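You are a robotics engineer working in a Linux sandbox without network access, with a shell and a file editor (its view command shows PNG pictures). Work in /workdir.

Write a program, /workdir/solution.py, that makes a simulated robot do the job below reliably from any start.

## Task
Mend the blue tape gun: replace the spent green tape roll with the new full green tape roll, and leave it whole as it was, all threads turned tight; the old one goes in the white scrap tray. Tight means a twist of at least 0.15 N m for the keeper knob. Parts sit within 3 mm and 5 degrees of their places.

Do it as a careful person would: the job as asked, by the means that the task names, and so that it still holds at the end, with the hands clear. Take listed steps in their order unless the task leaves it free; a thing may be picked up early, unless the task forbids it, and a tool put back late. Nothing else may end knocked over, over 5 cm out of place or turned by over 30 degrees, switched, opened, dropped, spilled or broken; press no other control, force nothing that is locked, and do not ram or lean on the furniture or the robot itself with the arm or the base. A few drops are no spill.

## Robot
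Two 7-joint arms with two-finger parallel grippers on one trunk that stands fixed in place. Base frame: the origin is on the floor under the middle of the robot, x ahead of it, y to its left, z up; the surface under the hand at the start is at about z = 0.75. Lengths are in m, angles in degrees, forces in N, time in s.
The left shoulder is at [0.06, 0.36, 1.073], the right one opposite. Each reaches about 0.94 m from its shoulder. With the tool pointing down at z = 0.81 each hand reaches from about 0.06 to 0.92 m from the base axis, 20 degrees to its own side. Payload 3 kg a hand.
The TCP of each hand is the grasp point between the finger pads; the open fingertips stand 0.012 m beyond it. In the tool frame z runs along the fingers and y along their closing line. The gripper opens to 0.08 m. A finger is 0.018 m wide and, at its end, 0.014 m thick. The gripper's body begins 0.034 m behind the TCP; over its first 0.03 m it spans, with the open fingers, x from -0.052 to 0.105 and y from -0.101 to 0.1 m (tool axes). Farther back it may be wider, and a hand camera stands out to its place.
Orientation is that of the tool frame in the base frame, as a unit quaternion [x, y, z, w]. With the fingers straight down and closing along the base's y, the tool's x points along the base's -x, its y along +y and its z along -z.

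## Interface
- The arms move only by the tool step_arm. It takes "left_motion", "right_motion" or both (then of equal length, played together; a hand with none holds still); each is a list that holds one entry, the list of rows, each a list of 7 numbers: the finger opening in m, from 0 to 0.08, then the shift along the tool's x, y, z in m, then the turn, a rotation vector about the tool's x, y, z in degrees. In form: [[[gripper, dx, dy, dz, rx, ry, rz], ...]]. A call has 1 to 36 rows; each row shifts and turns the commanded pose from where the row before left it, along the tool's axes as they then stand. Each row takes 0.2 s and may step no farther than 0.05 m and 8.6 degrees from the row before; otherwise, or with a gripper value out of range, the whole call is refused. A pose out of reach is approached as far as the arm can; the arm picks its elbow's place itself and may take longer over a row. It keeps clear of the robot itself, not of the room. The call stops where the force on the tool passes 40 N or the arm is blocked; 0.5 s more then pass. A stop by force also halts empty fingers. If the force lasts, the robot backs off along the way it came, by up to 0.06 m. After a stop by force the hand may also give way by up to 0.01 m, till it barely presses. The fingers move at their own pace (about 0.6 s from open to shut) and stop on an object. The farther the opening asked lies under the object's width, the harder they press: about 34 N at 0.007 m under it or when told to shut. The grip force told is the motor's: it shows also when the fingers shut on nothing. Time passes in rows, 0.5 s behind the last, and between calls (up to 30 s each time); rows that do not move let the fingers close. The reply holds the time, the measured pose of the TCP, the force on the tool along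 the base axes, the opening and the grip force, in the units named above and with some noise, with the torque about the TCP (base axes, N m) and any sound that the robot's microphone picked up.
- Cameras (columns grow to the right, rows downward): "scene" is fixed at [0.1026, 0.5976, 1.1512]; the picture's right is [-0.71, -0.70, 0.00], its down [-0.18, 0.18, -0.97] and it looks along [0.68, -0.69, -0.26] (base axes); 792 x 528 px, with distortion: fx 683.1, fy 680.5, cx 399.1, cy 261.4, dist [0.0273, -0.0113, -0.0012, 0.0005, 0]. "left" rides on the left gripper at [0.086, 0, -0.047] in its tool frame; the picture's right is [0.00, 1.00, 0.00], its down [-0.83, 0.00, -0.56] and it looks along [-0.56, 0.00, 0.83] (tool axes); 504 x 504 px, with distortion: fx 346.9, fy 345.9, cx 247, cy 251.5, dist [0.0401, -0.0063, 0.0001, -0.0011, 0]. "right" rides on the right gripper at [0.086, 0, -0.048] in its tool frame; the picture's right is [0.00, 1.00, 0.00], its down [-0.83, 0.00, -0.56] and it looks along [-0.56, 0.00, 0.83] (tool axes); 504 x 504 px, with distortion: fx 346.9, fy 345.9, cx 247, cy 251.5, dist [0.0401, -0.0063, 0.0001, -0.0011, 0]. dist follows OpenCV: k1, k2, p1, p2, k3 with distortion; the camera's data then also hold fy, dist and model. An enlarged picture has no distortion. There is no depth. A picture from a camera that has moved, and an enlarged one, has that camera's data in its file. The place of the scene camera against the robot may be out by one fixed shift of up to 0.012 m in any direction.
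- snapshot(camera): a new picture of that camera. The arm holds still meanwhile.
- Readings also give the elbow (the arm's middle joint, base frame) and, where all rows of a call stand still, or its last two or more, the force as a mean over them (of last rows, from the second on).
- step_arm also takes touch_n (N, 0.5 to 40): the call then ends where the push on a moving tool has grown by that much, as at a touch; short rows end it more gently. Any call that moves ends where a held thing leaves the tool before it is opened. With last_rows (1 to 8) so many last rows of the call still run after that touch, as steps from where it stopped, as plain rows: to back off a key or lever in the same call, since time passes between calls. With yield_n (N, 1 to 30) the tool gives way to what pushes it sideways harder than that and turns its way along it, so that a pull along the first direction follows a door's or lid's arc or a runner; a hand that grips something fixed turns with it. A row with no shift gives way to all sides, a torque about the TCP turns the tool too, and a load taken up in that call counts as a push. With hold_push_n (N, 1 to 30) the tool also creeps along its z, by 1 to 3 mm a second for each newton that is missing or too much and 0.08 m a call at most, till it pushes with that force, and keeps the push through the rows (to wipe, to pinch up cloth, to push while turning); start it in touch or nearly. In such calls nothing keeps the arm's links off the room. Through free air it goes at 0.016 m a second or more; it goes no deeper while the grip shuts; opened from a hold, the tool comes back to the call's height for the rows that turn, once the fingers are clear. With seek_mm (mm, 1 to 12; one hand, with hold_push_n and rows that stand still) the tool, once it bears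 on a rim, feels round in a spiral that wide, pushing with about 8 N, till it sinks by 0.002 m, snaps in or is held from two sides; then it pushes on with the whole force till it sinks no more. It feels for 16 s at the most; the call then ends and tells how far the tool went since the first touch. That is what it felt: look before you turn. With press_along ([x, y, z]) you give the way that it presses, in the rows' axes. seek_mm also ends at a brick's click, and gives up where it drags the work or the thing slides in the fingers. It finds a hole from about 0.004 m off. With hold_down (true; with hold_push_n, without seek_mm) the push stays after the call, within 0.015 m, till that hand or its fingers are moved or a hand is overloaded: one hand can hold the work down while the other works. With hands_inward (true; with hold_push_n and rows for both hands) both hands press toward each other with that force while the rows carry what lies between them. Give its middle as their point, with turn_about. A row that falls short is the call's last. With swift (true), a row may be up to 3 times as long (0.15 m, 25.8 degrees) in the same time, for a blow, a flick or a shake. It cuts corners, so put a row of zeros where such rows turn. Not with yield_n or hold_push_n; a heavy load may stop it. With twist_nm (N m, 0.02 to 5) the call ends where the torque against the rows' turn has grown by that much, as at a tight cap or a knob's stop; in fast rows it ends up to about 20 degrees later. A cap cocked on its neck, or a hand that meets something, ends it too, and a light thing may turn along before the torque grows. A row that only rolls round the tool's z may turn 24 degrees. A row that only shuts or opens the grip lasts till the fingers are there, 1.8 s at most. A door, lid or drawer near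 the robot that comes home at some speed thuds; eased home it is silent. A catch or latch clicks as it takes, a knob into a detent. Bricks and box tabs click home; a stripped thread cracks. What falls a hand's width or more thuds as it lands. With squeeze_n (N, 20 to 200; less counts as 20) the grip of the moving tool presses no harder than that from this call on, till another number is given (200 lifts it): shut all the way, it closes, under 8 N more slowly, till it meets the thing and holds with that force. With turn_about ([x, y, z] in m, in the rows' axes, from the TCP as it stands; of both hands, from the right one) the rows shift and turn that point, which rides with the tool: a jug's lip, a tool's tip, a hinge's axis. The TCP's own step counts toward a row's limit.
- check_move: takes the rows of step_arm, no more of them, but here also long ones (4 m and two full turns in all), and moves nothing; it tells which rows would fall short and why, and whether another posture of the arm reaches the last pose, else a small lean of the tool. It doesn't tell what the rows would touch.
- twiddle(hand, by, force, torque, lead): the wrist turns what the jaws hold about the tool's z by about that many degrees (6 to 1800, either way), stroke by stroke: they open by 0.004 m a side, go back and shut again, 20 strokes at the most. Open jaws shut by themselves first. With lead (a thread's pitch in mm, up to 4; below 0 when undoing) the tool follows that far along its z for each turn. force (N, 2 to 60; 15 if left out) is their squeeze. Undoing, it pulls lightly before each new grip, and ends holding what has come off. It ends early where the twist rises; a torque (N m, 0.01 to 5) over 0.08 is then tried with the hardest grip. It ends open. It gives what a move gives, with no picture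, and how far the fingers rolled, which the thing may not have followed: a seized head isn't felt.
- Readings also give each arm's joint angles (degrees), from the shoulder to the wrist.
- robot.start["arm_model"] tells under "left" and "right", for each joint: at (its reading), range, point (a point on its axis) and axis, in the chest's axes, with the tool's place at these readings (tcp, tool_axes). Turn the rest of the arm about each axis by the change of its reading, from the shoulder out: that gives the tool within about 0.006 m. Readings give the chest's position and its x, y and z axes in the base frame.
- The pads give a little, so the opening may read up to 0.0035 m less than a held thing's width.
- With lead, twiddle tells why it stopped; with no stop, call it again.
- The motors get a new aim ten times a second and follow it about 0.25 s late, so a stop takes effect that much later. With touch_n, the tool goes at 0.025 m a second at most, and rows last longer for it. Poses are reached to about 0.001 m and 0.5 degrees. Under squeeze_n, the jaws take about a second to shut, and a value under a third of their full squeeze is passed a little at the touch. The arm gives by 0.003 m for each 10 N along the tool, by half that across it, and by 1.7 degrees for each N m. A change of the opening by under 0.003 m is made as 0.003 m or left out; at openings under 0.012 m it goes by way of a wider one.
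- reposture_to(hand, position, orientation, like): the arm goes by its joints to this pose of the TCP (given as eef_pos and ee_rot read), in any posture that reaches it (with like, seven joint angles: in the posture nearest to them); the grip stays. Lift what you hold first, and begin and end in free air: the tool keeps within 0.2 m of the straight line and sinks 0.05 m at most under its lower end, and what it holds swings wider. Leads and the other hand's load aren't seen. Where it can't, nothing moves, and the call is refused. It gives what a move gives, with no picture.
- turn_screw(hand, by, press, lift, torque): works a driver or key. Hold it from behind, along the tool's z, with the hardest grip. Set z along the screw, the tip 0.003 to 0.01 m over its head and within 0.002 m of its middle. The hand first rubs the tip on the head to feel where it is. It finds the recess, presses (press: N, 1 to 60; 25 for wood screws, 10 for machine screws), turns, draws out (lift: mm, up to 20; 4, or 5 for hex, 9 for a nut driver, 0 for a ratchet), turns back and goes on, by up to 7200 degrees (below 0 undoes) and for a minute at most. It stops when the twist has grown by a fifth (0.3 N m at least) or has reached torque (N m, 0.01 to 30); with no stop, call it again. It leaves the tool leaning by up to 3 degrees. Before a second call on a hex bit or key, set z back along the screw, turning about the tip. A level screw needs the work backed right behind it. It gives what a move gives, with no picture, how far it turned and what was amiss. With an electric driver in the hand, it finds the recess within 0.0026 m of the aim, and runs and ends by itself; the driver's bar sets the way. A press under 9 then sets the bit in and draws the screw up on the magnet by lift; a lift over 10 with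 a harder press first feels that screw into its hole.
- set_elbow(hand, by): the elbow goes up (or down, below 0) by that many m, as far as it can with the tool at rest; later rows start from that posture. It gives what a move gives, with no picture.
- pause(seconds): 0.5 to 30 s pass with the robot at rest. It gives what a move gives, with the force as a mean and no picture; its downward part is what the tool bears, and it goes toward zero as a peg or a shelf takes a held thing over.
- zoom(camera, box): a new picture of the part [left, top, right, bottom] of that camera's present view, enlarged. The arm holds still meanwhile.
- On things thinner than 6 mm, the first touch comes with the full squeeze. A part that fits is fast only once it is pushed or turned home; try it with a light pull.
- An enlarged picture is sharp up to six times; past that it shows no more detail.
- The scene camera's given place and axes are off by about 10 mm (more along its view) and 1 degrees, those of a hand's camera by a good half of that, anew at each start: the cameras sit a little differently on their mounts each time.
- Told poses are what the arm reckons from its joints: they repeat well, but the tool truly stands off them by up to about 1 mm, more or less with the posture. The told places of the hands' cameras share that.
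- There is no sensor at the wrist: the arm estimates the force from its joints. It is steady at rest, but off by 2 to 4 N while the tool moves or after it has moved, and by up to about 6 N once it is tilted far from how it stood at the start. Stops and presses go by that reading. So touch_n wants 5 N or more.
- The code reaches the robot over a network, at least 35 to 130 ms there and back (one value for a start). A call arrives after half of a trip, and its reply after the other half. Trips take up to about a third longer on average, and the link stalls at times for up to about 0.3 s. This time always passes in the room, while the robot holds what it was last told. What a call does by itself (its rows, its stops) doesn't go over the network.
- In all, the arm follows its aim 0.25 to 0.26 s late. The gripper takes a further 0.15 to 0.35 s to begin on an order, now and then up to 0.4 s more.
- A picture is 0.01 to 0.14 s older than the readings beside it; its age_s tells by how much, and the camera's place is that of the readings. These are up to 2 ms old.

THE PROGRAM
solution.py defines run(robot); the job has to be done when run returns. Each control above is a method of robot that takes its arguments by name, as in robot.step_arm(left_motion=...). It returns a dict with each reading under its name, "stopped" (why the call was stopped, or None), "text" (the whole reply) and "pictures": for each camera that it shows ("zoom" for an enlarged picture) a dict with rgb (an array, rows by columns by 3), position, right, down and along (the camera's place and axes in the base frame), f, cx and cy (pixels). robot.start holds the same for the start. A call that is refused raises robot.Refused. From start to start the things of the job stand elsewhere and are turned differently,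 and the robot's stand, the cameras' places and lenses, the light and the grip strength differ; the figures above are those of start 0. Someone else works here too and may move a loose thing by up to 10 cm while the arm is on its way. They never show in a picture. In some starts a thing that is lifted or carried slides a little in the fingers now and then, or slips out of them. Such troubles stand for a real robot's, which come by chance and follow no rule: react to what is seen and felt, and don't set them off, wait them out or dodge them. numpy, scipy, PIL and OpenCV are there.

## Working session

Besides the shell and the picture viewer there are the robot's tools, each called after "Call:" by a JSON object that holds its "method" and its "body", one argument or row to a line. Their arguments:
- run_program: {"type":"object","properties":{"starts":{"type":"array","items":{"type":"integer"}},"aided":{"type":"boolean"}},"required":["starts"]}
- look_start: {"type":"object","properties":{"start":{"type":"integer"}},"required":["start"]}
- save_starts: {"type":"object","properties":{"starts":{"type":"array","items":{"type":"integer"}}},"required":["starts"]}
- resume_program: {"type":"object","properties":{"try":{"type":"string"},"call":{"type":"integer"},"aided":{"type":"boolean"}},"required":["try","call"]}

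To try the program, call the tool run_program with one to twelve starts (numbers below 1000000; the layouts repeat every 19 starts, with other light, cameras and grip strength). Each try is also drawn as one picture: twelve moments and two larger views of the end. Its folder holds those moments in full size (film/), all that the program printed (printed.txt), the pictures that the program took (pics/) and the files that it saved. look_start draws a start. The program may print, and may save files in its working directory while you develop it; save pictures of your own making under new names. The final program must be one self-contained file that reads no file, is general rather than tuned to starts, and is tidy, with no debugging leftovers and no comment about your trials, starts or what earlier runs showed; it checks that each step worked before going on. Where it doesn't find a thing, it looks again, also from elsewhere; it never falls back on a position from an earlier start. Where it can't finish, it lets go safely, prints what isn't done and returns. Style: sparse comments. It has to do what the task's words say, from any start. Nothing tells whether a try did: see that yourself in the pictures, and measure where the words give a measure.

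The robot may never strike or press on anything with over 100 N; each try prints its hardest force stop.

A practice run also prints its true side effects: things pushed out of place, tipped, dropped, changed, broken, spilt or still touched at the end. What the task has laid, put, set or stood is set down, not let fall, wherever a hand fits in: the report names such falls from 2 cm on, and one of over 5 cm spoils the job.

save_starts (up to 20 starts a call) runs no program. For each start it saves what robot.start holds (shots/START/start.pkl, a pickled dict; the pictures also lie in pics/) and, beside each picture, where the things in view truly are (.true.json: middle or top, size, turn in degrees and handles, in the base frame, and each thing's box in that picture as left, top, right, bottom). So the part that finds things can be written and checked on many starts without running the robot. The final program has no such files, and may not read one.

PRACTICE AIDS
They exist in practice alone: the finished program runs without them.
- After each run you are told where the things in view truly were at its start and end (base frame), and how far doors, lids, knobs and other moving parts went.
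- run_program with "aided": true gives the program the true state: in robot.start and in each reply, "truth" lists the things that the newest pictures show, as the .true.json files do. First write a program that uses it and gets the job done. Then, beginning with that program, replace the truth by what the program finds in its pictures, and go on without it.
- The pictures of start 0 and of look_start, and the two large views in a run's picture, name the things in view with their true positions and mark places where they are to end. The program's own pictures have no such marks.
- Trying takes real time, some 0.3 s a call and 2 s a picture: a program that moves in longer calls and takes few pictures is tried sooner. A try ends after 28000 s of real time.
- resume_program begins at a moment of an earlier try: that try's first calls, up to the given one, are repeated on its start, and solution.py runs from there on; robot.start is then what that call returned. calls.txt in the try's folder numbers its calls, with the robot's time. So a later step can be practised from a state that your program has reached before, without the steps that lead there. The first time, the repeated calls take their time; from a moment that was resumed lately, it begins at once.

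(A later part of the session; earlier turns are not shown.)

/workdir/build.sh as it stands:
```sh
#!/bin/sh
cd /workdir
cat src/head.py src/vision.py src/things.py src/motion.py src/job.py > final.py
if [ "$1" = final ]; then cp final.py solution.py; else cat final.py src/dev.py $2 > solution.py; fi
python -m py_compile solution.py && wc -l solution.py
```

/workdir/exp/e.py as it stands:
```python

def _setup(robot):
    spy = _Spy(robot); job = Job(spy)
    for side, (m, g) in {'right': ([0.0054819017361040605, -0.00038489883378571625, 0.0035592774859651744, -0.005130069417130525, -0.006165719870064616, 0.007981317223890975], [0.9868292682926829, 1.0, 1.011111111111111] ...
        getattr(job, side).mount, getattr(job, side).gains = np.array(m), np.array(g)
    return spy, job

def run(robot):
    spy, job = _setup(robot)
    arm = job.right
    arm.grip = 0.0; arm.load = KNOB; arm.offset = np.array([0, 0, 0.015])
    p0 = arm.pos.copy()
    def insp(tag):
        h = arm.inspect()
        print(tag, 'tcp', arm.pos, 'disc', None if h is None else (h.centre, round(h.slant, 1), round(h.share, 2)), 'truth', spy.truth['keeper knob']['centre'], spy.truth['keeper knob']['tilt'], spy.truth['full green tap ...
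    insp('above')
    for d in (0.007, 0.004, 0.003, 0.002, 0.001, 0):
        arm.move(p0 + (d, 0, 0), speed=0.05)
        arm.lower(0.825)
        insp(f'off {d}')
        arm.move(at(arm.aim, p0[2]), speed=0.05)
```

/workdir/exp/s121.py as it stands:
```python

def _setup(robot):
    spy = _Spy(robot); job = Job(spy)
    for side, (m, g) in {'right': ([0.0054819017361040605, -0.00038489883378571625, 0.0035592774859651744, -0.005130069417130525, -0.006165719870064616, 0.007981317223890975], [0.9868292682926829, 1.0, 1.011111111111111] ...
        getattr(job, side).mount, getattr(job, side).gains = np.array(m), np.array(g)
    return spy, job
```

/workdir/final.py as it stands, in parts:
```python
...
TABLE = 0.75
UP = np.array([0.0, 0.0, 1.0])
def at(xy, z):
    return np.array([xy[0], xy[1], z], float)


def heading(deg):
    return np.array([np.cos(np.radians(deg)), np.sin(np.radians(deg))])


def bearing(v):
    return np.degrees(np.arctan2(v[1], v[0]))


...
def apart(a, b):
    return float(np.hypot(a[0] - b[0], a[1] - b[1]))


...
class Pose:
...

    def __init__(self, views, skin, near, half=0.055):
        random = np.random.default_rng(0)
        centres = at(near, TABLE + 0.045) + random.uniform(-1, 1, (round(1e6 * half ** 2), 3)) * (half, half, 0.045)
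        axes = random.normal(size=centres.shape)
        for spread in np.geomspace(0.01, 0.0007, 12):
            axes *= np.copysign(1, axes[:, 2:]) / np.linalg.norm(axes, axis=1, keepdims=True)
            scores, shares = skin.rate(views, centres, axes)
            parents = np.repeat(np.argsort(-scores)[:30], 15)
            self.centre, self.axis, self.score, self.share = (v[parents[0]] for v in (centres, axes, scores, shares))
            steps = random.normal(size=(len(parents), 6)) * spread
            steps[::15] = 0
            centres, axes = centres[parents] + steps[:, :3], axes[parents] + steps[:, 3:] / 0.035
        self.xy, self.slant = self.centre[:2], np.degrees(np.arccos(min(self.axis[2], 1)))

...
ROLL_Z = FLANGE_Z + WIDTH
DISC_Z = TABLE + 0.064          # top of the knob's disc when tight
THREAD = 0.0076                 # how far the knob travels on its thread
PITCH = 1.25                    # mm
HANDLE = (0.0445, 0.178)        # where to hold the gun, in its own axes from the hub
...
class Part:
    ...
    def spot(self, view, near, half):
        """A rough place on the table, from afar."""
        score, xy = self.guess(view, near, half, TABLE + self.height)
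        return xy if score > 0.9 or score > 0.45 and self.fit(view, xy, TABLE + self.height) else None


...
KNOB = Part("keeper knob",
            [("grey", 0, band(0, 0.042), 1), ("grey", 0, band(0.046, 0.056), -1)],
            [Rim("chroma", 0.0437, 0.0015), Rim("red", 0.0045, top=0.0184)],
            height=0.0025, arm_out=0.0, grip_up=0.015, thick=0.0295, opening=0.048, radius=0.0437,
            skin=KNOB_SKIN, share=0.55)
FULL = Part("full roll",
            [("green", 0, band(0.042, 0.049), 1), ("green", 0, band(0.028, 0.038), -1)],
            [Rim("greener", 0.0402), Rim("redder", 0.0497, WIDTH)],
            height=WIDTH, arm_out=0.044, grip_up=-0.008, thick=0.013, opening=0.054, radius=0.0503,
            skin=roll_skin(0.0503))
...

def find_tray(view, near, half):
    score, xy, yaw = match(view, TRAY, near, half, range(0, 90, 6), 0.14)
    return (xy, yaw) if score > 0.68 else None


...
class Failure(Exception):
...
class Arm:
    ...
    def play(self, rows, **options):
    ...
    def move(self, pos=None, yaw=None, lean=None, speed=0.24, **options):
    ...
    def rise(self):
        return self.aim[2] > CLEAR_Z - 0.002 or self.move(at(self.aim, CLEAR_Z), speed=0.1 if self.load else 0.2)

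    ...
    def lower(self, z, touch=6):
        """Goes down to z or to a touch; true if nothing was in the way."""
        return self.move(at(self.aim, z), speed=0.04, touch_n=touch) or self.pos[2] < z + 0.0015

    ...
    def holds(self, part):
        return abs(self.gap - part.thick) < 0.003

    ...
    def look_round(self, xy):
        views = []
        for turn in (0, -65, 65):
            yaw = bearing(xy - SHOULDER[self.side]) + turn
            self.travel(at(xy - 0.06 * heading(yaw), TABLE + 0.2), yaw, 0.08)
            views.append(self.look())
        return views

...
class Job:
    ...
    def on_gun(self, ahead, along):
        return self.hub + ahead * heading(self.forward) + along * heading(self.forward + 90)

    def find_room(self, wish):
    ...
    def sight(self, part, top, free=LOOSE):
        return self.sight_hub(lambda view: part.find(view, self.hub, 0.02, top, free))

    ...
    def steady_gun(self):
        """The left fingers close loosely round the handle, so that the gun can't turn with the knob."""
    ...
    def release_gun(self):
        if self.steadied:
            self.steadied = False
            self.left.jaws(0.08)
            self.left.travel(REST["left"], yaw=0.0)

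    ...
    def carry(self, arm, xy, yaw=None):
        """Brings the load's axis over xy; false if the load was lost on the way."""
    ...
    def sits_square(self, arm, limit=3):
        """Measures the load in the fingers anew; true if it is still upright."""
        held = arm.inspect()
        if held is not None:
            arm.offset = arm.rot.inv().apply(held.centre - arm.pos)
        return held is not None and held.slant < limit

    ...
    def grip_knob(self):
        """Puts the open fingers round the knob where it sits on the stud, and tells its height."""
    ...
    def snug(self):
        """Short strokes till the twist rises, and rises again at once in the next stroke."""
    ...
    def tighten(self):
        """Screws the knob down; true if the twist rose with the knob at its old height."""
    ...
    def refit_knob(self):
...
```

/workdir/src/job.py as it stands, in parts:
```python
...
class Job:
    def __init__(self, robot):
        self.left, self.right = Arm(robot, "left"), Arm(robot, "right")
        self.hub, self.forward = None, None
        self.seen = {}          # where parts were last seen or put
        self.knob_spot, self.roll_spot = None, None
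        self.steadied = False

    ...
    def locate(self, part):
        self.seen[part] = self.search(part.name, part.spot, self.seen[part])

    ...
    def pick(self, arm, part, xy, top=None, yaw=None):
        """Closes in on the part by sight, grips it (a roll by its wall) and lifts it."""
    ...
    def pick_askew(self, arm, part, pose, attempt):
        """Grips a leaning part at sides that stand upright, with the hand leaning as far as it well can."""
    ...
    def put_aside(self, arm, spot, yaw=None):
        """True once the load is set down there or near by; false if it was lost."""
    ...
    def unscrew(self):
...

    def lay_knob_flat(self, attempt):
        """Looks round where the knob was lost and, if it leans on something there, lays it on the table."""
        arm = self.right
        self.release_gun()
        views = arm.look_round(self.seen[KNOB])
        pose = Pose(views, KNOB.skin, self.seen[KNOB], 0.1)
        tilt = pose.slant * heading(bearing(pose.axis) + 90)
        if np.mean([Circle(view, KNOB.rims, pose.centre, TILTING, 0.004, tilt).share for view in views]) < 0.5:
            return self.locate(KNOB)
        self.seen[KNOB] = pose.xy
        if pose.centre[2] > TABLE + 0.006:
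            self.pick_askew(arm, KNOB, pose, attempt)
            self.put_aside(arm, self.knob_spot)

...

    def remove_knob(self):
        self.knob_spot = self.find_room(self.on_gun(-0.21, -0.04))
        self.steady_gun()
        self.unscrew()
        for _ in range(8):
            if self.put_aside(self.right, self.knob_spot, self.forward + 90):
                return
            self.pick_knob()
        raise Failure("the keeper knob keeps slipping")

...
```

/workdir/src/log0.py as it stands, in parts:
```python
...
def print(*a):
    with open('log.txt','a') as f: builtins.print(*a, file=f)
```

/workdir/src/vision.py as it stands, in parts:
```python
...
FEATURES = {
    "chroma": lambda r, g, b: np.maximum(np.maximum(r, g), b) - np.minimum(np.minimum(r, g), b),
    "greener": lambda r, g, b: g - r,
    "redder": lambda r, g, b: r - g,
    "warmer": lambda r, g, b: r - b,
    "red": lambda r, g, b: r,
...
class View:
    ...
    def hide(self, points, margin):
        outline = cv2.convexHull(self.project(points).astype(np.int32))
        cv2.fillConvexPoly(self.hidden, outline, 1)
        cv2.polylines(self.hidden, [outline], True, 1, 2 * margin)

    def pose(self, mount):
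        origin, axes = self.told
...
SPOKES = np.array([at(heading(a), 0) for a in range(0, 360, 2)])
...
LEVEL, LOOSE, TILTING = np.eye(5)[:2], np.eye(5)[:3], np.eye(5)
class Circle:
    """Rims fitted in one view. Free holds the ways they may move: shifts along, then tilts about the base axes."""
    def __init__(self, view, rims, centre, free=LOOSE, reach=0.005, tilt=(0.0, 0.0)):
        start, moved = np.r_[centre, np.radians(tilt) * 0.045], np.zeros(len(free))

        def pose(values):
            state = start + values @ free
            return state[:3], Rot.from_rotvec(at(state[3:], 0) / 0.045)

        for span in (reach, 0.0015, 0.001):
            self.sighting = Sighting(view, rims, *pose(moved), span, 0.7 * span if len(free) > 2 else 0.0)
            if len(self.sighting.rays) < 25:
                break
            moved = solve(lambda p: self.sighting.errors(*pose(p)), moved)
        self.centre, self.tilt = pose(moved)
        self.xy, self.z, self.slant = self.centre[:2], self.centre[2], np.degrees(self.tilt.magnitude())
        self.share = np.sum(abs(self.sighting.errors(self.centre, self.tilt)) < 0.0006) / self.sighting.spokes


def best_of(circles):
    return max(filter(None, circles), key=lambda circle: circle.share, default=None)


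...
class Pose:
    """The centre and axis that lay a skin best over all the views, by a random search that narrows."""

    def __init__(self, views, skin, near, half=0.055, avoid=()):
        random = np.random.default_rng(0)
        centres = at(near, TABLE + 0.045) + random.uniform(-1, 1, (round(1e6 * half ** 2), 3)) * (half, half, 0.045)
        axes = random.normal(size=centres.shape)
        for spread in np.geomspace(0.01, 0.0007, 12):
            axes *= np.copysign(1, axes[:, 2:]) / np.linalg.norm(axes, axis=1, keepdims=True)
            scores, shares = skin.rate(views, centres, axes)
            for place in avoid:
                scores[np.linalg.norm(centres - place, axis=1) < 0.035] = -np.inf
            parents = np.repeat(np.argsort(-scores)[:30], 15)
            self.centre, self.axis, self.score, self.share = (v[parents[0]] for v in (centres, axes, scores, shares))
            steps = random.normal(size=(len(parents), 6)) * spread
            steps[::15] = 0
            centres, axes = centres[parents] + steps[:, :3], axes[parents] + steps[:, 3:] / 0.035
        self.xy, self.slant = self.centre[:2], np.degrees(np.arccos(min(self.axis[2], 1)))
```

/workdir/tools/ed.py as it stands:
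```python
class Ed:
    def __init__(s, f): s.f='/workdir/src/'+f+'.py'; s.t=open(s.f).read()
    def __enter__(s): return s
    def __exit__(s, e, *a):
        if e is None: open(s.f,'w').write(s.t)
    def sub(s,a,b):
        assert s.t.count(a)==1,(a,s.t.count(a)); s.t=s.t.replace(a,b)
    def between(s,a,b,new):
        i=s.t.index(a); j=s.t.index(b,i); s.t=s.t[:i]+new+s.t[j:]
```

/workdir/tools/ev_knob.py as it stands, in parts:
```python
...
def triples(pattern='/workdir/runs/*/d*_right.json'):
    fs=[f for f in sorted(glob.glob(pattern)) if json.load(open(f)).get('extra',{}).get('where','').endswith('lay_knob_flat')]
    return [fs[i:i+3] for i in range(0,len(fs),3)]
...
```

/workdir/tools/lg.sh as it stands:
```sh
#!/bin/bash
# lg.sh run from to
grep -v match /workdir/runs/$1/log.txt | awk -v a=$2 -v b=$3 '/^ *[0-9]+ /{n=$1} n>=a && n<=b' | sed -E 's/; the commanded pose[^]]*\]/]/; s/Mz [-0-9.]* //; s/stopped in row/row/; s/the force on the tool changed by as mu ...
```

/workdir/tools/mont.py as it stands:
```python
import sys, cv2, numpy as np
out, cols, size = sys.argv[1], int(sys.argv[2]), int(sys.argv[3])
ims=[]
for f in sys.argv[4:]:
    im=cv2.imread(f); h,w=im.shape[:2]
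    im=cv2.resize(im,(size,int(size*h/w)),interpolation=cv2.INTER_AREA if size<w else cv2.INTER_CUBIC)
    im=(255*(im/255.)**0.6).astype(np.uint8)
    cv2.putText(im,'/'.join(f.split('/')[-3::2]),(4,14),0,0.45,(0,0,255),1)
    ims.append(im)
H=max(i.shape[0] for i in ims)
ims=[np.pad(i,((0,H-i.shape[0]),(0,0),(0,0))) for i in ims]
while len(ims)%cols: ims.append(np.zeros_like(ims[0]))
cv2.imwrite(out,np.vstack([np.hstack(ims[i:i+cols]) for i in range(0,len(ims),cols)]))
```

View /workdir/view/e121.png

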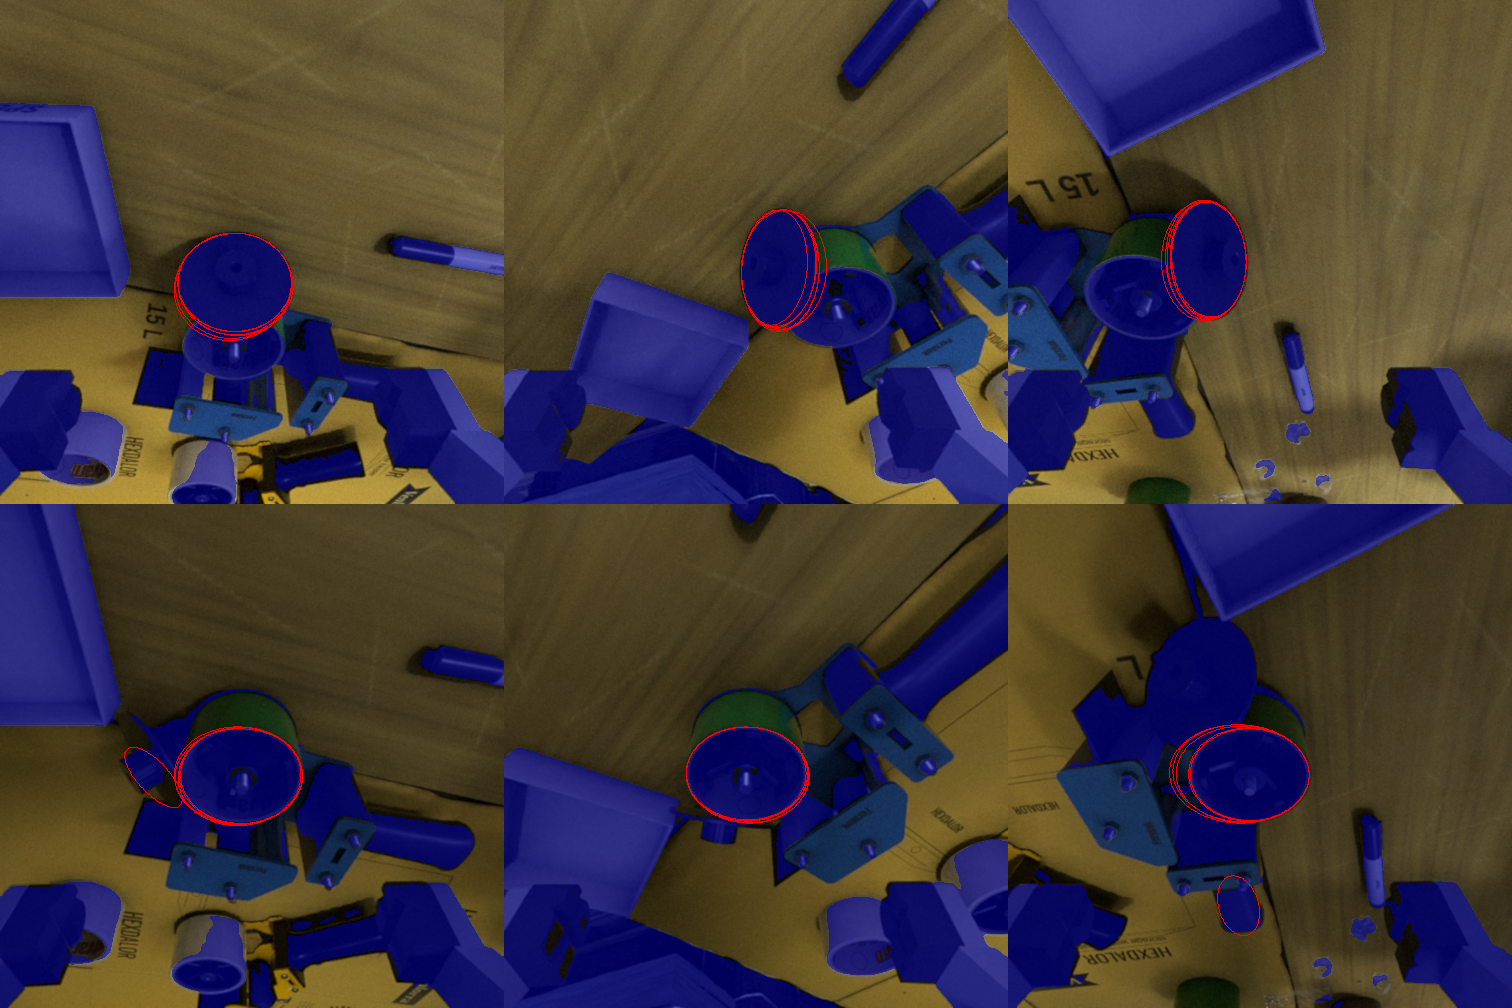

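```bash
cd /workdir && cat > /tmp/t2.py <<'EOF'
exec(open('/workdir/tools/ev_knob.py').read().split("if __name__")[0])
def discs(view, feature, radius):
    mask = (cv2.GaussianBlur(FEATURES[feature](*view.channels), (0, 0), 1.5) > 0.5).astype(np.uint8)
    outlines = cv2.findContours(mask, cv2.RETR_LIST, cv2.CHAIN_APPROX_NONE)[0]
    gap = cv2.distanceTransform(cv2.drawContours(np.ones_like(mask), outlines, -1, 0), cv2.DIST_L2, 3)
    found = []
    for outline in outlines:
        for length in (70, 120, 180):
            for start in range(0, len(outline) * (len(outline) > length), 15):
                middle, (minor, major), turn = cv2.fitEllipse(np.roll(outline, -start, 0)[:length])
                if not (40 < major < 300 and minor > 0.3 * major): continue
                ring = np.array(middle) + SPOKES[:, :2] * (minor / 2, major / 2) @ [heading(turn), heading(turn + 90)]
                support = np.mean(cv2.remap(gap, ring[None].astype(np.float32), None, cv2.INTER_NEAREST, borderValue=9) < 2)
                ray = np.r_[(middle - view.middle) / view.focal, 1]
                centre = view.origin + view.axes @ ray * 2 * radius * view.focal[0] / major
                back = -view.axes @ ray / np.linalg.norm(ray)
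                hinge = view.axes @ at(heading(turn + 90), 0); hinge -= back * (hinge @ back); hinge /= np.linalg.norm(hinge)
                for s in (-1, 1):
                    axis = Rot.from_rotvec(s * np.arccos(min(minor / major * np.linalg.norm(ray) ** 0,1)) * hinge).apply(back)
                    if axis[2] > 0.15 and TABLE - 0.02 < centre[2] < TABLE + 0.11:
                        found.append((support, centre, axis))
    found.sort(key=lambda f: -f[0])
    return found
for t in triples()[-3:]:
    vs,js=zip(*map(dview,t)); k=js[0]['truth'].get('keeper knob'); print('truth',k['centre'],k['tilt'])
    for v,f in zip(vs,t):
        t0=time.time(); found=discs(v,'grey',0.0437); out=[]
        for i,(s,c,a) in enumerate(found[:150]):
            ci=Circle(v,KNOB.rims,c,TILTING,0.007,np.degrees(np.arccos(a[2]))*heading(bearing(a)+90))
            out.append((ci.share,i,s,ci.centre,ci.slant))
        out.sort(key=lambda o:-o[0])
        print(len(found),round(time.time()-t0,1))
        for o in out[:4]: print('     share %.2f rank %d support %.2f'%o[:3],o[3],round(o[4]))
EOF
python3 /tmp/t2.py
```

```text
truth [0.553, -0.216, 0.792] 60
213 9.9
     share 0.84 rank 5 support 0.78 [ 0.559 -0.215  0.788] 60
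     share 0.84 rank 15 support 0.65 [ 0.559 -0.215  0.788] 60
     share 0.84 rank 26 support 0.57 [ 0.559 -0.215  0.788] 60
     share 0.84 rank 32 support 0.54 [ 0.559 -0.215  0.788] 60
132 8.4
     share 0.82 rank 11 support 0.63 [ 0.56  -0.215  0.788] 60
     share 0.82 rank 13 support 0.61 [ 0.56  -0.215  0.788] 60
     share 0.82 rank 18 support 0.52 [ 0.56  -0.215  0.788] 60
     share 0.80 rank 2 support 0.80 [ 0.56  -0.215  0.788] 60
168 8.9
     share 0.81 rank 4 support 0.72 [ 0.559 -0.214  0.788] 60
     share 0.81 rank 8 support 0.64 [ 0.559 -0.214  0.788] 60
     share 0.81 rank 2 support 0.79 [ 0.559 -0.214  0.788] 60
     share 0.81 rank 6 support 0.69 [ 0.559 -0.214  0.788] 60
truth [0.558, -0.218, 0.793] 66
213 9.9
     share 0.87 rank 25 support 0.55 [ 0.565 -0.217  0.789] 65
     share 0.86 rank 13 support 0.64 [ 0.565 -0.217  0.789] 65
     share 0.86 rank 19 support 0.57 [ 0.565 -0.217  0.789] 65
     share 0.86 rank 21 support 0.57 [ 0.565 -0.217  0.789] 65
169 9.2
     share 0.83 rank 3 support 0.72 [ 0.565 -0.217  0.79 ] 66
     share 0.83 rank 36 support 0.44 [ 0.565 -0.217  0.79 ] 66
     share 0.83 rank 9 support 0.62 [ 0.565 -0.217  0.79 ] 66
     share 0.82 rank 5 support 0.72 [ 0.565 -0.217  0.79 ] 66
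183 8.9
     share 0.73 rank 29 support 0.46 [ 0.565 -0.217  0.789] 66
     share 0.65 rank 7 support 0.71 [ 0.565 -0.217  0.789] 65
     share 0.64 rank 3 support 0.77 [ 0.565 -0.217  0.789] 65
     share 0.63 rank 5 support 0.74 [ 0.565 -0.217  0.789] 65
truth [0.642, -0.273, 0.789] 50
256 10.8
     share 0.55 rank 136 support 0.37 [ 0.633 -0.2    0.776] 76
     share 0.54 rank 2 support 0.73 [ 0.639 -0.199  0.781] 1
     share 0.54 rank 12 support 0.68 [ 0.639 -0.199  0.781] 1
     share 0.53 rank 6 support 0.70 [ 0.639 -0.199  0.781] 1
168 9.7
     share 0.57 rank 3 support 0.83 [ 0.627 -0.219  0.778] 76
     share 0.56 rank 1 support 0.83 [ 0.627 -0.219  0.778] 76
     share 0.56 rank 9 support 0.79 [ 0.627 -0.219  0.778] 76
     share 0.56 rank 5 support 0.82 [ 0.627 -0.219  0.778] 76
163 8.7
     share 0.39 rank 1 support 0.69 [ 0.619 -0.187  0.776] 76
     share 0.39 rank 3 support 0.63 [ 0.619 -0.187  0.776] 76
     share 0.38 rank 4 support 0.56 [ 0.616 -0.189  0.793] 6
     share 0.37 rank 115 support 0.14 [ 0.647 -0.317  0.837] 67
```

```bash
cd /workdir && python3 - <<'EOF'
import sys; sys.path.insert(0,'tools')
from ed import Ed
with Ed('motion') as e:
    e.sub('''    def look_round(self, xy):
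        views = []
        for turn in (0, -65, 65):''','''    def look_round(self, xy, turns=(0, -65, 65)):
        views = []
        for turn in turns:''')
EOF
cat exp/s121.py > exp/e.py && cat >> exp/e.py <<'EOF'
def run(robot):
    spy, job = _setup(robot)
    job.hub, job.forward, job.steadied = np.array([0.615, -0.205]), 0, True
    job.release_gun()
    job.right.look_round(job.hub, (-100, -50, 0, 50, 100, 150, 195))
EOF
./build.sh dev exp/e.py
```

```text
1247 solution.py
```

Call:
{"method": "resume_program", "body": {
  "try": "035_start121",
  "call": 47,
  "aided": true
}}

```text
start 121: the program ran to its end; ended at 268 s after 18 calls; force stops 0; side effects: none; picture: runs/040_start121/film.png
truly, at the start (base frame, m): blue tape gun middle [0.655, -0.132, 0.792], turned -89.0 degrees; full green tape roll middle [0.762, 0.246, 0.774], turned 145.0 degrees; keeper knob middle [0.618, -0.2, 0.822], turned -89.0 degrees; spent green tape roll middle [0.618, -0.2, 0.787], turned -89.0 degrees; white scrap tray top [0.566, -0.391, 0.754], turned -75.0 degrees; white scrap tray middle [0.566, -0.391, 0.767], turned -75.0 degrees; ball of used tape middle [0.582, 0.175, 0.762], turned -40.0 degrees; ball of used tape middle [0.528, 0.085, 0.762], turned 10.0 degrees; ball of used tape middle [0.502, 0.235, 0.762], turned -90.0 degrees; empty tape core middle [0.538, 0.34, 0.774], turned -50.0 degrees; marker pen middle [0.515, -0.03, 0.759], turned -86.0 degrees; tape middle [0.843, -0.326, 0.774], turned to 0.0 degrees (shut 0.0, open 75.0); tape middle [0.845, -0.338, 0.774], turned to 0.0 degrees (shut 0.0, open 75.0); tape middle [0.844, -0.313, 0.774], turned to 0.0 degrees (shut 0.0, open 75.0); tape middle [0.857, -0.292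, 0.774], turned to 0.0 degrees (shut 0.0, open 75.0); tape middle [0.867, -0.284, 0.774], turned to 0.0 degrees (shut 0.0, open 75.0)
truly, at the end (base frame, m): blue tape gun middle [0.653, -0.137, 0.792], turned -90.0 degrees; full green tape roll middle [0.762, 0.246, 0.774], turned 145.0 degrees; keeper knob middle [0.639, -0.274, 0.79], turned -10.0 degrees; spent green tape roll middle [0.615, -0.205, 0.788], turned -90.0 degrees; white scrap tray top [0.566, -0.391, 0.754], turned -75.0 degrees; marker pen middle [0.515, -0.03, 0.759], turned -86.0 degrees; tape gun brake nut middle [0.907, -0.169, 0.801], turned to 0.0 degrees (shut 0.0, open 180.0); empty tape core middle [0.538, 0.34, 0.774], turned -50.0 degrees; nearly used up tape roll middle [0.907, -0.169, 0.782], turned -90.0 degrees; tape gun middle [0.881, -0.071, 0.78], turned -48.0 degrees; tape gun hub middle [0.907, -0.169, 0.775], turned to -0.0 degrees (shut 0.0, open 360.0); white scrap tray middle [0.566, -0.391, 0.767], turned -75.0 degrees; spare tape roll middle [0.888, -0.324, 0.774], turned -90.0 degrees; ball of used tape middle [0.502, 0.235, 0.762], turned -90.0 degrees; tape gun guide middle [0.947, -0.074, 0.782], turned to -0.0 degrees (shut 0.0, open 45.0); ball of used tape middle [0.528, 0.085, 0.762], turned 10.0 degrees
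truly, parts that move: tape turns from 0 (shut) to 75 (open) degrees: 0 at the start, 0 to 0 on the way, 0 at the end; tape turns from 0 (shut) to 75 (open) degrees: 0 at the start, 0 to 0 on the way, 0 at the end; tape turns from 0 (shut) to 75 (open) degrees: 0 at the start, 0 to 0 on the way, 0 at the end; tape turns from 0 (shut) to 75 (open) degrees: 0 at the start, 0 to 0 on the way, 0 at the end; tape turns from 0 (shut) to 75 (open) degrees: 0 at the start, 0 to 0 on the way, 0 at the end; tape turns from 0 (shut) to 75 (open) degrees: 0 at the start, 0 to 0 on the way, 0 at the end; tape turns from 0 (shut) to 75 (open) degrees: 0 at the start, 0 to 0 on the way, 0 at the end; tape turns from 0 (shut) to 75 (open) degrees: 0 at the start, 0 to 0 on the way, 0 at the end
```

```bash
cd /workdir && tools/lg.sh 040_start121 1 40 150 | grep step; cd runs/040_start121; python3 /workdir/tools/mont.py /workdir/view/f121.png 4 380 d*_right.png
```

```text
 1 l step t=237.2 [ 0.66 -0.0221 0.789 ] F [-1.2 -0.4 -0.9] gap 0.08 0.1 J20,49,12,91,1,35,-61 [release_gun]
 2 l step t=239.0 [ 0.6597 -0.0218 0.8848] F [-1.4 0. -1. ] gap 0.08 0.1 J19,39,14,94,1,43,-60 [release_gun]
 3 l step t=242.6 [0.4795 0.3803 1.0499] F [-0.7 -2.6 -0.7] gap 0.08 0.1 J0,-21,-3,144,-1,57,-2 [release_gun]
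 4 r step t=250.4 [ 0.6103 -0.1521 0.9415] F [ 0.1 -1. -0.5] gap 0.08 0.1 J9,16,12,118,-5,46,68 []
 5 r step t=252.3 [ 0.6095 -0.145 0.9493] F [ 0.1 -1.5 -0.1] gap 0.08 0.1 J14,16,7,117,-2,47,107 []
 7 r step t=254.8 [ 0.566 -0.1709 0.9489] F [-0.2 -1.2 0.1] gap 0.08 0.0 J8,8,12,128,-2,44,56 []
 9 r step t=257.4 [ 0.5575 -0.221 0.9487] F [ 1.7 -0.3 0.5] gap 0.08 0.0 J3,5,13,133,-1,43,1 []
 11 r step t=259.9 [ 0.5904 -0.2598 0.9491] F [-0.7 -1.7 0.6] gap 0.08 0.0 J-2,8,13,128,-3,44,-53 []
 13 r step t=262.5 [ 0.6415 -0.2593 0.9489] F [ 0.3 -1.4 1.1] gap 0.08 0.2 J-10,16,20,117,-7,48,-101 []
 15 r step t=265.0 [ 0.6732 -0.22 0.9486] F [ 1.1 -2.3 0.1] gap 0.08 0.0 J-12,24,27,108,-14,51,-144 []
 17 r step t=267.5 [ 0.6667 -0.1745 0.9494] F [ 0.7 -2.6 2.2] gap 0.08 0.0 J-15,26,35,106,-19,53,-181 []
```

View /workdir/view/f121.png

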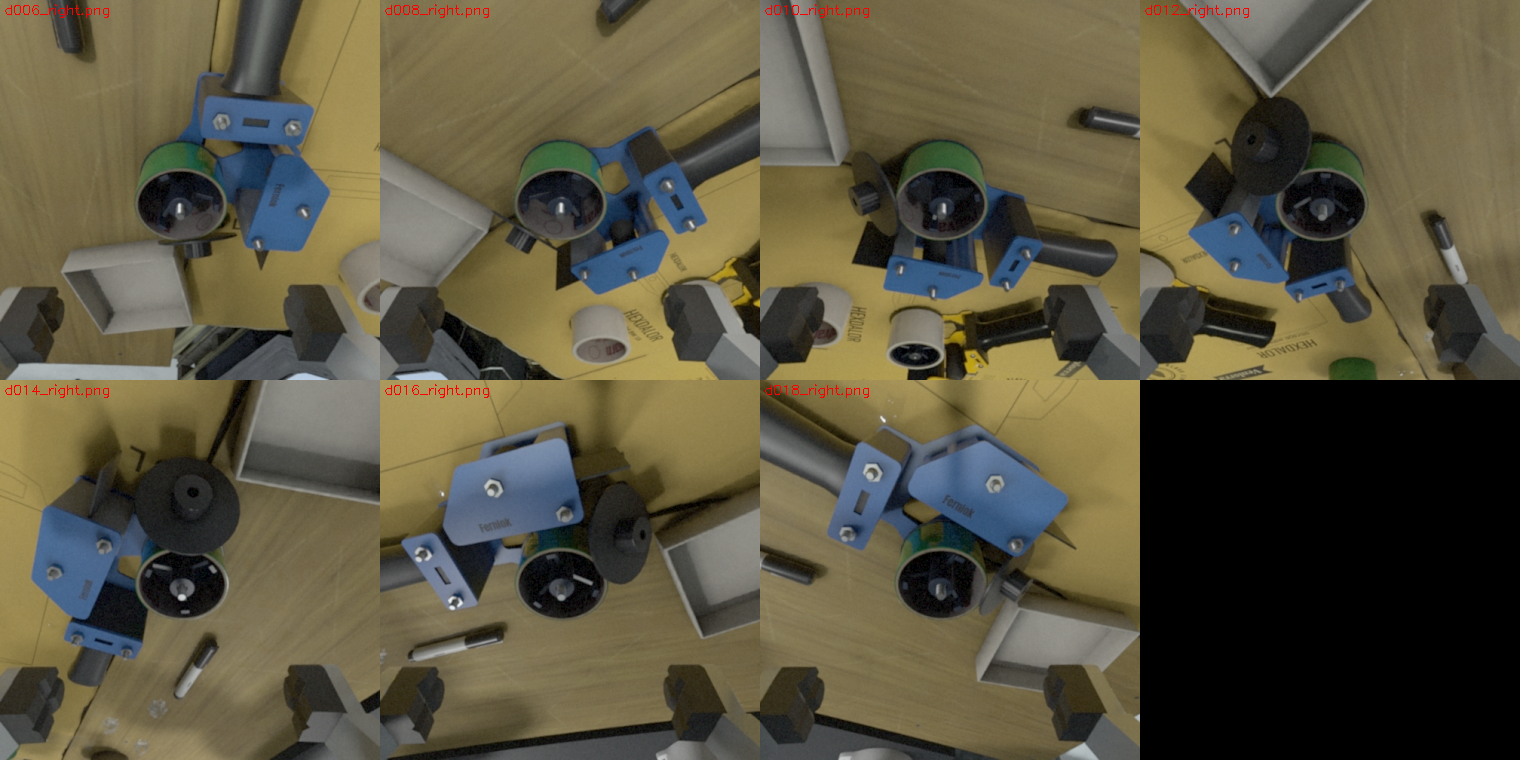

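```bash
cd /workdir && cat > /tmp/t3.py <<'EOF'
exec(open('/tmp/t2.py').read().split("for t in triples")[0])
fs=sorted(glob.glob('/workdir/runs/040_start121/d*_right.json'))
vs,js=zip(*map(dview,fs)); k=js[3]['truth'].get('keeper knob'); print('truth',k['centre'],k['tilt'])
hub=np.array([0.615,-0.205])
for v in vs:
    t0=time.time(); found=discs(v,'grey',0.0437); out=[]
    for i,(s,c,a) in enumerate(found[:60]):
        ci=Circle(v,KNOB.rims,c,TILTING,0.007,np.degrees(np.arccos(a[2]))*heading(bearing(a)+90))
        out.append((ci.share,i,s,ci.centre,ci.slant))
    out.sort(key=lambda o:-o[0])
    print(len(found),round(time.time()-t0,1))
    for o in out[:2]: print('     share %.2f rank %d support %.2f'%o[:3],o[3],round(o[4]))
for v in vs: v.hide(at(hub,ROLL_Z)+0.036*SPOKES,1); v.maps={}
for sub in [vs]+[vs[i:i+3] for i in range(5)]:
    avoid=[]; print(len(sub))
    for _ in range(2):
        p=Pose(sub,KNOB.skin,hub,0.1,avoid); tilt=p.slant*heading(bearing(p.axis)+90); avoid.append(p.centre)
        cs=[Circle(v,KNOB.rims,p.centre,TILTING,0.004,tilt) for v in sub]
        print('    ',p.centre,'slant %.0f way %.0f share %.2f score %.2f'%(p.slant,bearing(p.axis),p.share,p.score),np.array([c.share for c in cs]), best_of(cs).centre, round(best_of(cs).slant))
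EOF
python3 /tmp/t3.py
```

```text
truth [0.639, -0.274, 0.79] 50
196 3.7
     share 0.48 rank 3 support 0.89 [ 0.617 -0.223  0.777] 76
     share 0.48 rank 49 support 0.47 [ 0.619 -0.216  0.795] 71
213 3.8
     share 0.49 rank 21 support 0.62 [ 0.623 -0.209  0.788] 72
     share 0.48 rank 5 support 0.73 [ 0.623 -0.209  0.788] 72
265 4.0
     share 0.46 rank 17 support 0.57 [ 0.627 -0.203  0.813] 17
     share 0.45 rank 5 support 0.68 [ 0.624 -0.207  0.801] 72
137 3.7
     share 0.44 rank 14 support 0.45 [ 0.626 -0.184  0.782] 1
     share 0.41 rank 10 support 0.47 [ 0.624 -0.186  0.78 ] 69
153 3.2
     share 0.47 rank 19 support 0.44 [ 0.613 -0.203  0.797] 12
     share 0.40 rank 39 support 0.34 [ 0.634 -0.262  0.778] 36
180 3.5
     share 0.70 rank 42 support 0.44 [ 0.639 -0.268  0.786] 49
     share 0.44 rank 4 support 0.79 [ 0.602 -0.201  0.797] 4
176 3.5
     share 0.42 rank 31 support 0.68 [ 0.6   -0.214  0.779] 74
     share 0.42 rank 18 support 0.87 [ 0.601 -0.212  0.796] 3
7
     [ 0.637 -0.264  0.782] slant 40 way -71 share 0.83 score 1.16 [0.147 0.011 0.181 0.292 0.856 0.272 0.2  ] [ 0.639 -0.268  0.786] 49
     [ 0.647 -0.266  0.823] slant 11 way 154 share 0.64 score 0.91 [0.203 0.133 0.139 0.275 0.322 0.172 0.364] [ 0.644 -0.271  0.82 ] 13
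3
     [ 0.559 -0.309  0.818] slant 49 way 98 share 0.77 score 0.60 [0.228 0.225 0.15 ] [ 0.564 -0.3    0.826] 54
     [ 0.616 -0.205  0.825] slant 23 way 139 share 0.76 score 0.59 [0.192 0.192 0.175] [ 0.617 -0.209  0.818] 18
3
     [ 0.574 -0.335  0.795] slant 36 way 119 share 0.80 score 0.64 [0.222 0.231 0.147] [ 0.581 -0.341  0.778] 36
     [ 0.609 -0.203  0.836] slant 42 way 162 share 0.72 score 0.54 [0.219 0.161 0.275] [ 0.607 -0.209  0.846] 41
3
     [ 0.637 -0.264  0.781] slant 41 way -79 share 0.86 score 0.81 [0.183 0.261 0.858] [ 0.639 -0.268  0.786] 49
     [ 0.643 -0.266  0.82 ] slant 18 way -179 share 0.74 score 0.80 [0.175 0.253 0.328] [ 0.643 -0.266  0.821] 18
3
     [ 0.637 -0.267  0.783] slant 48 way -76 share 0.91 score 1.03 [0.803 0.853 0.725] [ 0.639 -0.268  0.786] 49
     [ 0.648 -0.266  0.824] slant 11 way 155 share 0.74 score 0.88 [0.283 0.325 0.175] [ 0.646 -0.266  0.822] 11
3
     [ 0.639 -0.259  0.786] slant 14 way 2 share 0.80 score 0.80 [0.394 0.297 0.217] [ 0.638 -0.26   0.788] 16
     [ 0.661 -0.276  0.864] slant 18 way 94 share 0.68 score 0.90 [0.272 0.192 0.169] [ 0.662 -0.278  0.864] 17/tmp/t3.py:8: RuntimeWarning: invalid value encountered in arccos
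  ci=Circle(v,KNOB.rims,c,TILTING,0.007,np.degrees(np.arccos(a[2]))*heading(bearing(a)+90))
```

```bash
cd /workdir && python3 - <<'EOF'
import sys; sys.path.insert(0,'tools')
from ed import Ed
with Ed('vision') as e:
    e.sub('''    def __init__(self, views, skin, near, half=0.055, avoid=()):''','''    def __init__(self, views, skin, near, half=0.055):''')
    e.sub('''            for place in avoid:
                scores[np.linalg.norm(centres - place, axis=1) < 0.035] = -np.inf
''','')
    e.sub('''        cv2.polylines(self.hidden, [outline], True, 1, 2 * margin)
''','''        cv2.polylines(self.hidden, [outline], True, 1, 2 * margin)
        self.maps = {}
''')
    e.sub('''        self.xy, self.z, self.slant = self.centre[:2], self.centre[2], np.degrees(self.tilt.magnitude())
''','''        self.xy, self.z = self.centre[:2], self.centre[2]
        self.axis, self.slant = self.tilt.apply(UP), np.degrees(self.tilt.magnitude())
''')
    e.sub('''        self.xy, self.slant = self.centre[:2], np.degrees(np.arccos(min(self.axis[2], 1)))
''','''        self.xy, self.slant = self.centre[:2], np.degrees(np.arccos(min(self.axis[2], 1)))

''')
with Ed('things') as e:
    e.sub('''PITCH = 1.25 ''','''STUD_TIP = 0.0055               # how much higher it rests when its bore misses the stud
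PITCH = 1.25 ''')
    e.sub('''def find_tray(''','''def find_fallen_knob(views, near):
    """The knob's rims in any pose, from views that go round it in turn; or None."""
    circles = []
    for three in zip(views, views[1:], views[2:]):
        pose = Pose(three, KNOB.skin, near, 0.1)
        tilt = pose.slant * heading(bearing(pose.axis) + 90)
        circles += [Circle(view, KNOB.rims, pose.centre, TILTING, 0.004, tilt) for view in three]
    return best_of(circle for circle in circles if circle.share > 0.62)


def find_tray(''')
with Ed('job') as e:
    e.between('    def lay_knob_flat(','    def remove_knob(','''    def recover_knob(self, attempt):
        """Looks round where the knob was lost and, unless it lies flat on the table, lays it at its spot."""
        arm, near = self.right, self.seen[KNOB]
        self.release_gun()
        views = arm.look_round(near, range(-110, 170, 55))
        knob = find_fallen_knob(views, near)
        if knob is None:
            # The dark hub may have passed for the knob.
            for view in views:
                view.hide(at(self.hub, ROLL_Z) + 0.036 * SPOKES, 1)
            knob = find_fallen_knob(views, near)
        if knob is None:
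            return self.locate(KNOB)
        self.seen[KNOB] = knob.xy
        if knob.slant < 4 and apart(knob.xy, self.hub) < 0.006:
            self.unscrew()
        elif knob.z > TABLE + 0.007:
            self.pick_askew(arm, KNOB, knob, attempt)
        self.put_aside(arm, self.knob_spot, self.forward + 90)

    def pick_knob(self):
        for attempt in range(8):
            if self.pick(self.right, KNOB, self.seen[KNOB], yaw=self.forward + 90):
                return
            self.recover_knob(attempt)
        raise Failure("the keeper knob can't be picked up")

    def park_knob(self):
        for _ in range(8):
            if self.put_aside(self.right, self.knob_spot, self.forward + 90):
                return
            self.pick_knob()
        raise Failure("the keeper knob keeps slipping")

''')
EOF
grep -n "def remove_knob" -A75 src/job.py | head -90; cat tools/ed.py
```

```text
310:    def remove_knob(self):
311-        self.knob_spot = self.find_room(self.on_gun(-0.21, -0.04))
312-        self.steady_gun()
313-        self.unscrew()
314-        for _ in range(8):
315-            if self.put_aside(self.right, self.knob_spot, self.forward + 90):
316-                return
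317-            self.pick_knob()
318-        raise Failure("the keeper knob keeps slipping")
319-
320-    def set_on_stud(self):
321-        """Lowers the held knob on to the stud as far as the thread; false if it doesn't get there."""
322-        arm = self.right
323-        if not (self.carry(arm, self.on_gun(-0.1, -0.02), self.forward + 90) and self.sits_square(arm)
324-                and self.carry(arm, self.hub)):
325-            return False
326-        started = DISC_Z + THREAD + arm.offset[2]
327-        arm.move(at(arm.aim, started + 0.016), speed=0.12)
328-        arm.lower(started - 0.005)
329-        if started + 0.0025 < arm.pos[2] < started + 0.012:
330-            arm.play([[arm.grip, 0, 0, 0, 0, 0, 0]] * 5, hold_push_n=8, seek_mm=5)
331-        if abs(arm.pos[2] - started) < 0.0025 and arm.holds(KNOB):
332-            return True
333-        arm.rise()
334-        return False
335-
336-    def snug(self):
337-        """Short strokes till the twist rises, and rises again at once in the next stroke."""
338-        arm, rose, tight = self.right, False, False
339-        for _ in range(12):
340-            arm.move(yaw=self.forward + 120)
341-            arm.jaws(0.0, squeeze_n=SQUEEZE)
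342-            if not arm.holds(KNOB):
343-                break
344-            turned = arm.twist(60, TIGHT)
345-            tight, rose = rose and turned is not None and turned < 30, turned is not None
346-            if tight:
347-                arm.move(yaw=arm.yaw - 6)
348-                break
349-            arm.jaws(0.042)
350-        arm.jaws(KNOB.opening, squeeze_n=200)
351-        return tight
352-
353-    def tighten(self):
354-        """Screws the knob down; true if the twist rose with the knob at its old height."""
355-        arm, stalls, last = self.right, 0, np.inf
356-        if apart(arm.offset, (0, 0)) > 0.0015:
357-            self.let_go(arm)
358-        while stalls < 3:
359-            height = DISC_Z + THREAD if arm.load else self.grip_knob()
360-            if height is None:
361-                break
362-            stalls, last = stalls + int(height > last - 0.0003), min(height, last)
363-            arm.load, to_go = None, 360e3 * (height - DISC_Z) / PITCH
364-            if to_go > 400:
365-                arm.twiddle(min(to_go - 280, 1800), 20, torque=TIGHT)
366-            elif self.snug():
367-                knob = self.sight(KNOB, DISC_Z)
368-                return knob is not None and knob.z < DISC_Z + 0.0015
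369-        return False
370-
371-    def refit_knob(self):
372-        arm = self.right
373-        for _ in range(8):
374-            self.steady_gun()
375-            if self.sight(FULL, ROLL_Z) is None:
376-                raise Failure("the full roll isn't on the hub")
377-            self.pick_knob()
378-            if self.set_on_stud():
379-                if self.tighten():
380-                    return
381-                if self.sight(KNOB, DISC_Z + THREAD / 2) is not None:
382-                    self.unscrew()
383-            if not self.put_aside(arm, self.knob_spot):
384-                self.pick_knob()
385-                self.put_aside(arm, self.knob_spot)
class Ed:
    def __init__(s, f): s.f='/workdir/src/'+f+'.py'; s.t=open(s.f).read()
    def __enter__(s): return s
    def __exit__(s, e, *a):
        if e is None: open(s.f,'w').write(s.t)
    def sub(s,a,b):
        assert s.t.count(a)==1,(a,s.t.count(a)); s.t=s.t.replace(a,b)
    def between(s,a,b,new):
        i=s.t.index(a); j=s.t.index(b,i); s.t=s.t[:i]+new+s.t[j:]
```

```bash
cd /workdir && python3 - <<'EOF'
import sys; sys.path.insert(0,'tools')
from ed import Ed
with Ed('job') as e:
    e.sub('''    def unscrew(self):
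        arm, stalls, last = self.right, 0, -np.inf
        while stalls < 4:
            height = self.grip_knob()
            if height is None:
                break
''','''    def unscrew(self):
        """Turns the knob off the stud and lifts it; the hand stays empty if the knob isn't found there."""
        arm, stalls, last = self.right, 0, -np.inf
        while stalls < 4:
            height = self.grip_knob()
            self.seen[KNOB] = self.hub
            if height is None:
                return
''')
    e.between('    def remove_knob(','    def snug(','''    def remove_knob(self):
        self.knob_spot = self.find_room(self.on_gun(-0.21, -0.04))
        self.steady_gun()
        self.unscrew()
        self.park_knob()

    def set_on_stud(self):
        """Lowers the held knob on to the stud as far as the thread; false if it doesn't get there."""
        arm = self.right
        if not (self.carry(arm, self.on_gun(-0.1, -0.02), self.forward + 90) and self.sits_square(arm)
                and self.carry(arm, self.hub)):
            return False
        # A first touch beside the bore finds the stud's tip, however far the knob has slid in the fingers.
        over, tip = arm.aim[:2], DISC_Z + THREAD + STUD_TIP + arm.offset[2]
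        arm.move(at(over + 0.006 * heading(arm.yaw + 90), tip + 0.015), speed=0.12)
        if not arm.lower(tip - 0.008):
            tip = arm.pos[2]
            arm.move(at(arm.aim, tip + 0.003))
            arm.move(at(over, tip + 0.003))
            arm.lower(tip - 2 * STUD_TIP)
            if arm.pos[2] > tip - STUD_TIP + 0.002:
                arm.play([[arm.grip, 0, 0, 0, 0, 0, 0]] * 5, hold_push_n=8, seek_mm=5)
            if abs(tip - STUD_TIP - arm.pos[2]) < 0.002 and arm.holds(KNOB):
                arm.offset[2] = arm.pos[2] - DISC_Z - THREAD
                return True
        arm.move(yaw=arm.yaw + 25)      # frees the thread, should it have caught
        arm.rise()
        return False

''')
    e.sub('''        if apart(arm.offset, (0, 0)) > 0.0015:
''','''        if apart(arm.offset, (0, 0)) > 0.0015 or arm.offset[2] > KNOB.grip_up + 0.003:
''')
    e.between('    def refit_knob(','''        raise Failure("the keeper knob doesn't go on")''','''    def refit_knob(self):
        for attempt in range(10):
            self.steady_gun()
            if self.sight(FULL, ROLL_Z) is None:
                raise Failure("the full roll isn't on the hub")
            if not self.pick(self.right, KNOB, self.seen[KNOB], yaw=self.forward + 90):
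                self.recover_knob(attempt)
                continue
            if self.set_on_stud():
                if self.tighten():
                    return
                self.unscrew()
            self.park_knob()
''')
EOF
cat exp/s121.py > exp/e.py && cat >> exp/e.py <<'EOF'
def run(robot):
    spy, job = _setup(robot)
    job.hub, job.forward, job.steadied = np.array([0.615, -0.205]), 0, True
    job.seen[KNOB] = job.hub; job.knob_spot = np.array([0.4, -0.245])
    job.park_knob()
EOF
./build.sh dev exp/e.py
```

```text
1275 solution.py
```

Call:
{"method": "resume_program", "body": {
  "try": "035_start121",
  "call": 47,
  "aided": true
}}

```text
start 121: the program crashed; ended at 308 s after 37 calls; force stops 0; side effects: none; picture: runs/041_start121/film.png
truly, at the start (base frame, m): blue tape gun middle [0.655, -0.132, 0.792], turned -89.0 degrees; full green tape roll middle [0.762, 0.246, 0.774], turned 145.0 degrees; keeper knob middle [0.618, -0.2, 0.822], turned -89.0 degrees; spent green tape roll middle [0.618, -0.2, 0.787], turned -89.0 degrees; white scrap tray top [0.566, -0.391, 0.754], turned -75.0 degrees; white scrap tray middle [0.566, -0.391, 0.767], turned -75.0 degrees; ball of used tape middle [0.582, 0.175, 0.762], turned -40.0 degrees; ball of used tape middle [0.528, 0.085, 0.762], turned 10.0 degrees; ball of used tape middle [0.502, 0.235, 0.762], turned -90.0 degrees; empty tape core middle [0.538, 0.34, 0.774], turned -50.0 degrees; marker pen middle [0.515, -0.03, 0.759], turned -86.0 degrees; tape middle [0.843, -0.326, 0.774], turned to 0.0 degrees (shut 0.0, open 75.0); tape middle [0.845, -0.338, 0.774], turned to 0.0 degrees (shut 0.0, open 75.0); tape middle [0.844, -0.313, 0.774], turned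 to 0.0 degrees (shut 0.0, open 75.0); tape middle [0.857, -0.292, 0.774], turned to 0.0 degrees (shut 0.0, open 75.0); tape middle [0.867, -0.284, 0.774], turned to 0.0 degrees (shut 0.0, open 75.0)
truly, at the end (base frame, m): blue tape gun middle [0.653, -0.137, 0.792], turned -90.0 degrees; full green tape roll middle [0.762, 0.246, 0.774], turned 145.0 degrees; keeper knob middle [0.642, -0.273, 0.789], turned -4.0 degrees; spent green tape roll middle [0.615, -0.205, 0.788], turned -90.0 degrees; white scrap tray top [0.566, -0.391, 0.754], turned -75.0 degrees; half used brown tape roll middle [0.547, 0.595, 0.774], turned -90.0 degrees; white scrap tray middle [0.566, -0.391, 0.767], turned -75.0 degrees; empty tape core middle [0.538, 0.34, 0.774], turned -50.0 degrees; ball of used tape middle [0.502, 0.235, 0.762], turned -90.0 degrees
truly, parts that move: tape turns from 0 (shut) to 75 (open) degrees: 0 at the start, 0 to 0 on the way, 0 at the end; tape turns from 0 (shut) to 75 (open) degrees: 0 at the start, 0 to 0 on the way, 0 at the end; tape turns from 0 (shut) to 75 (open) degrees: 0 at the start, 0 to 0 on the way, 0 at the end; tape turns from 0 (shut) to 75 (open) degrees: 0 at the start, 0 to 0 on the way, 0 at the end; tape turns from 0 (shut) to 75 (open) degrees: 0 at the start, 0 to 0 on the way, 0 at the end; tape gun brake nut turns from 0 (shut) to 180 (open) degrees: 0 at the start, 0 to 0 on the way, 0 at the end; tape gun hub turns from 0 (shut) to 360 (open) degrees: -0 at the start, -0 to -0 on the way, -0 at the end; tape gun guide turns from 0 (shut) to 45 (open) degrees: -0 at the start, -0 to -0 on the way, -0 at the end
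Traceback (most recent call last):
  File "solution.py", line 1275, in run
    job.park_knob()
    ~~~~~~~~~~~~~^^
  File "solution.py", line 973, in park_knob
    self.pick_knob()
    ~~~~~~~~~~~~~~^^
  File "solution.py", line 966, in pick_knob
    self.recover_knob(attempt)
    ~~~~~~~~~~~~~~~~~^^^^^^^^^
  File "solution.py", line 954, in recover_knob
    return self.locate(KNOB)
           ~~~~~~~~~~~^^^^^^
  File "solution.py", line 718, in locate
    self.seen[part] = self.search(part.name, part.spot, self.seen[part])
                      ~~~~~~~~~~~^^^^^^^^^^^^^^^^^^^^^^^^^^^^^^^^^^^^^^^
  File "solution.py", line 715, in search
    raise Failure(f"the {name} is nowhere to be seen")
<run_path>.Failure: the keeper knob is nowhere to be seen
```

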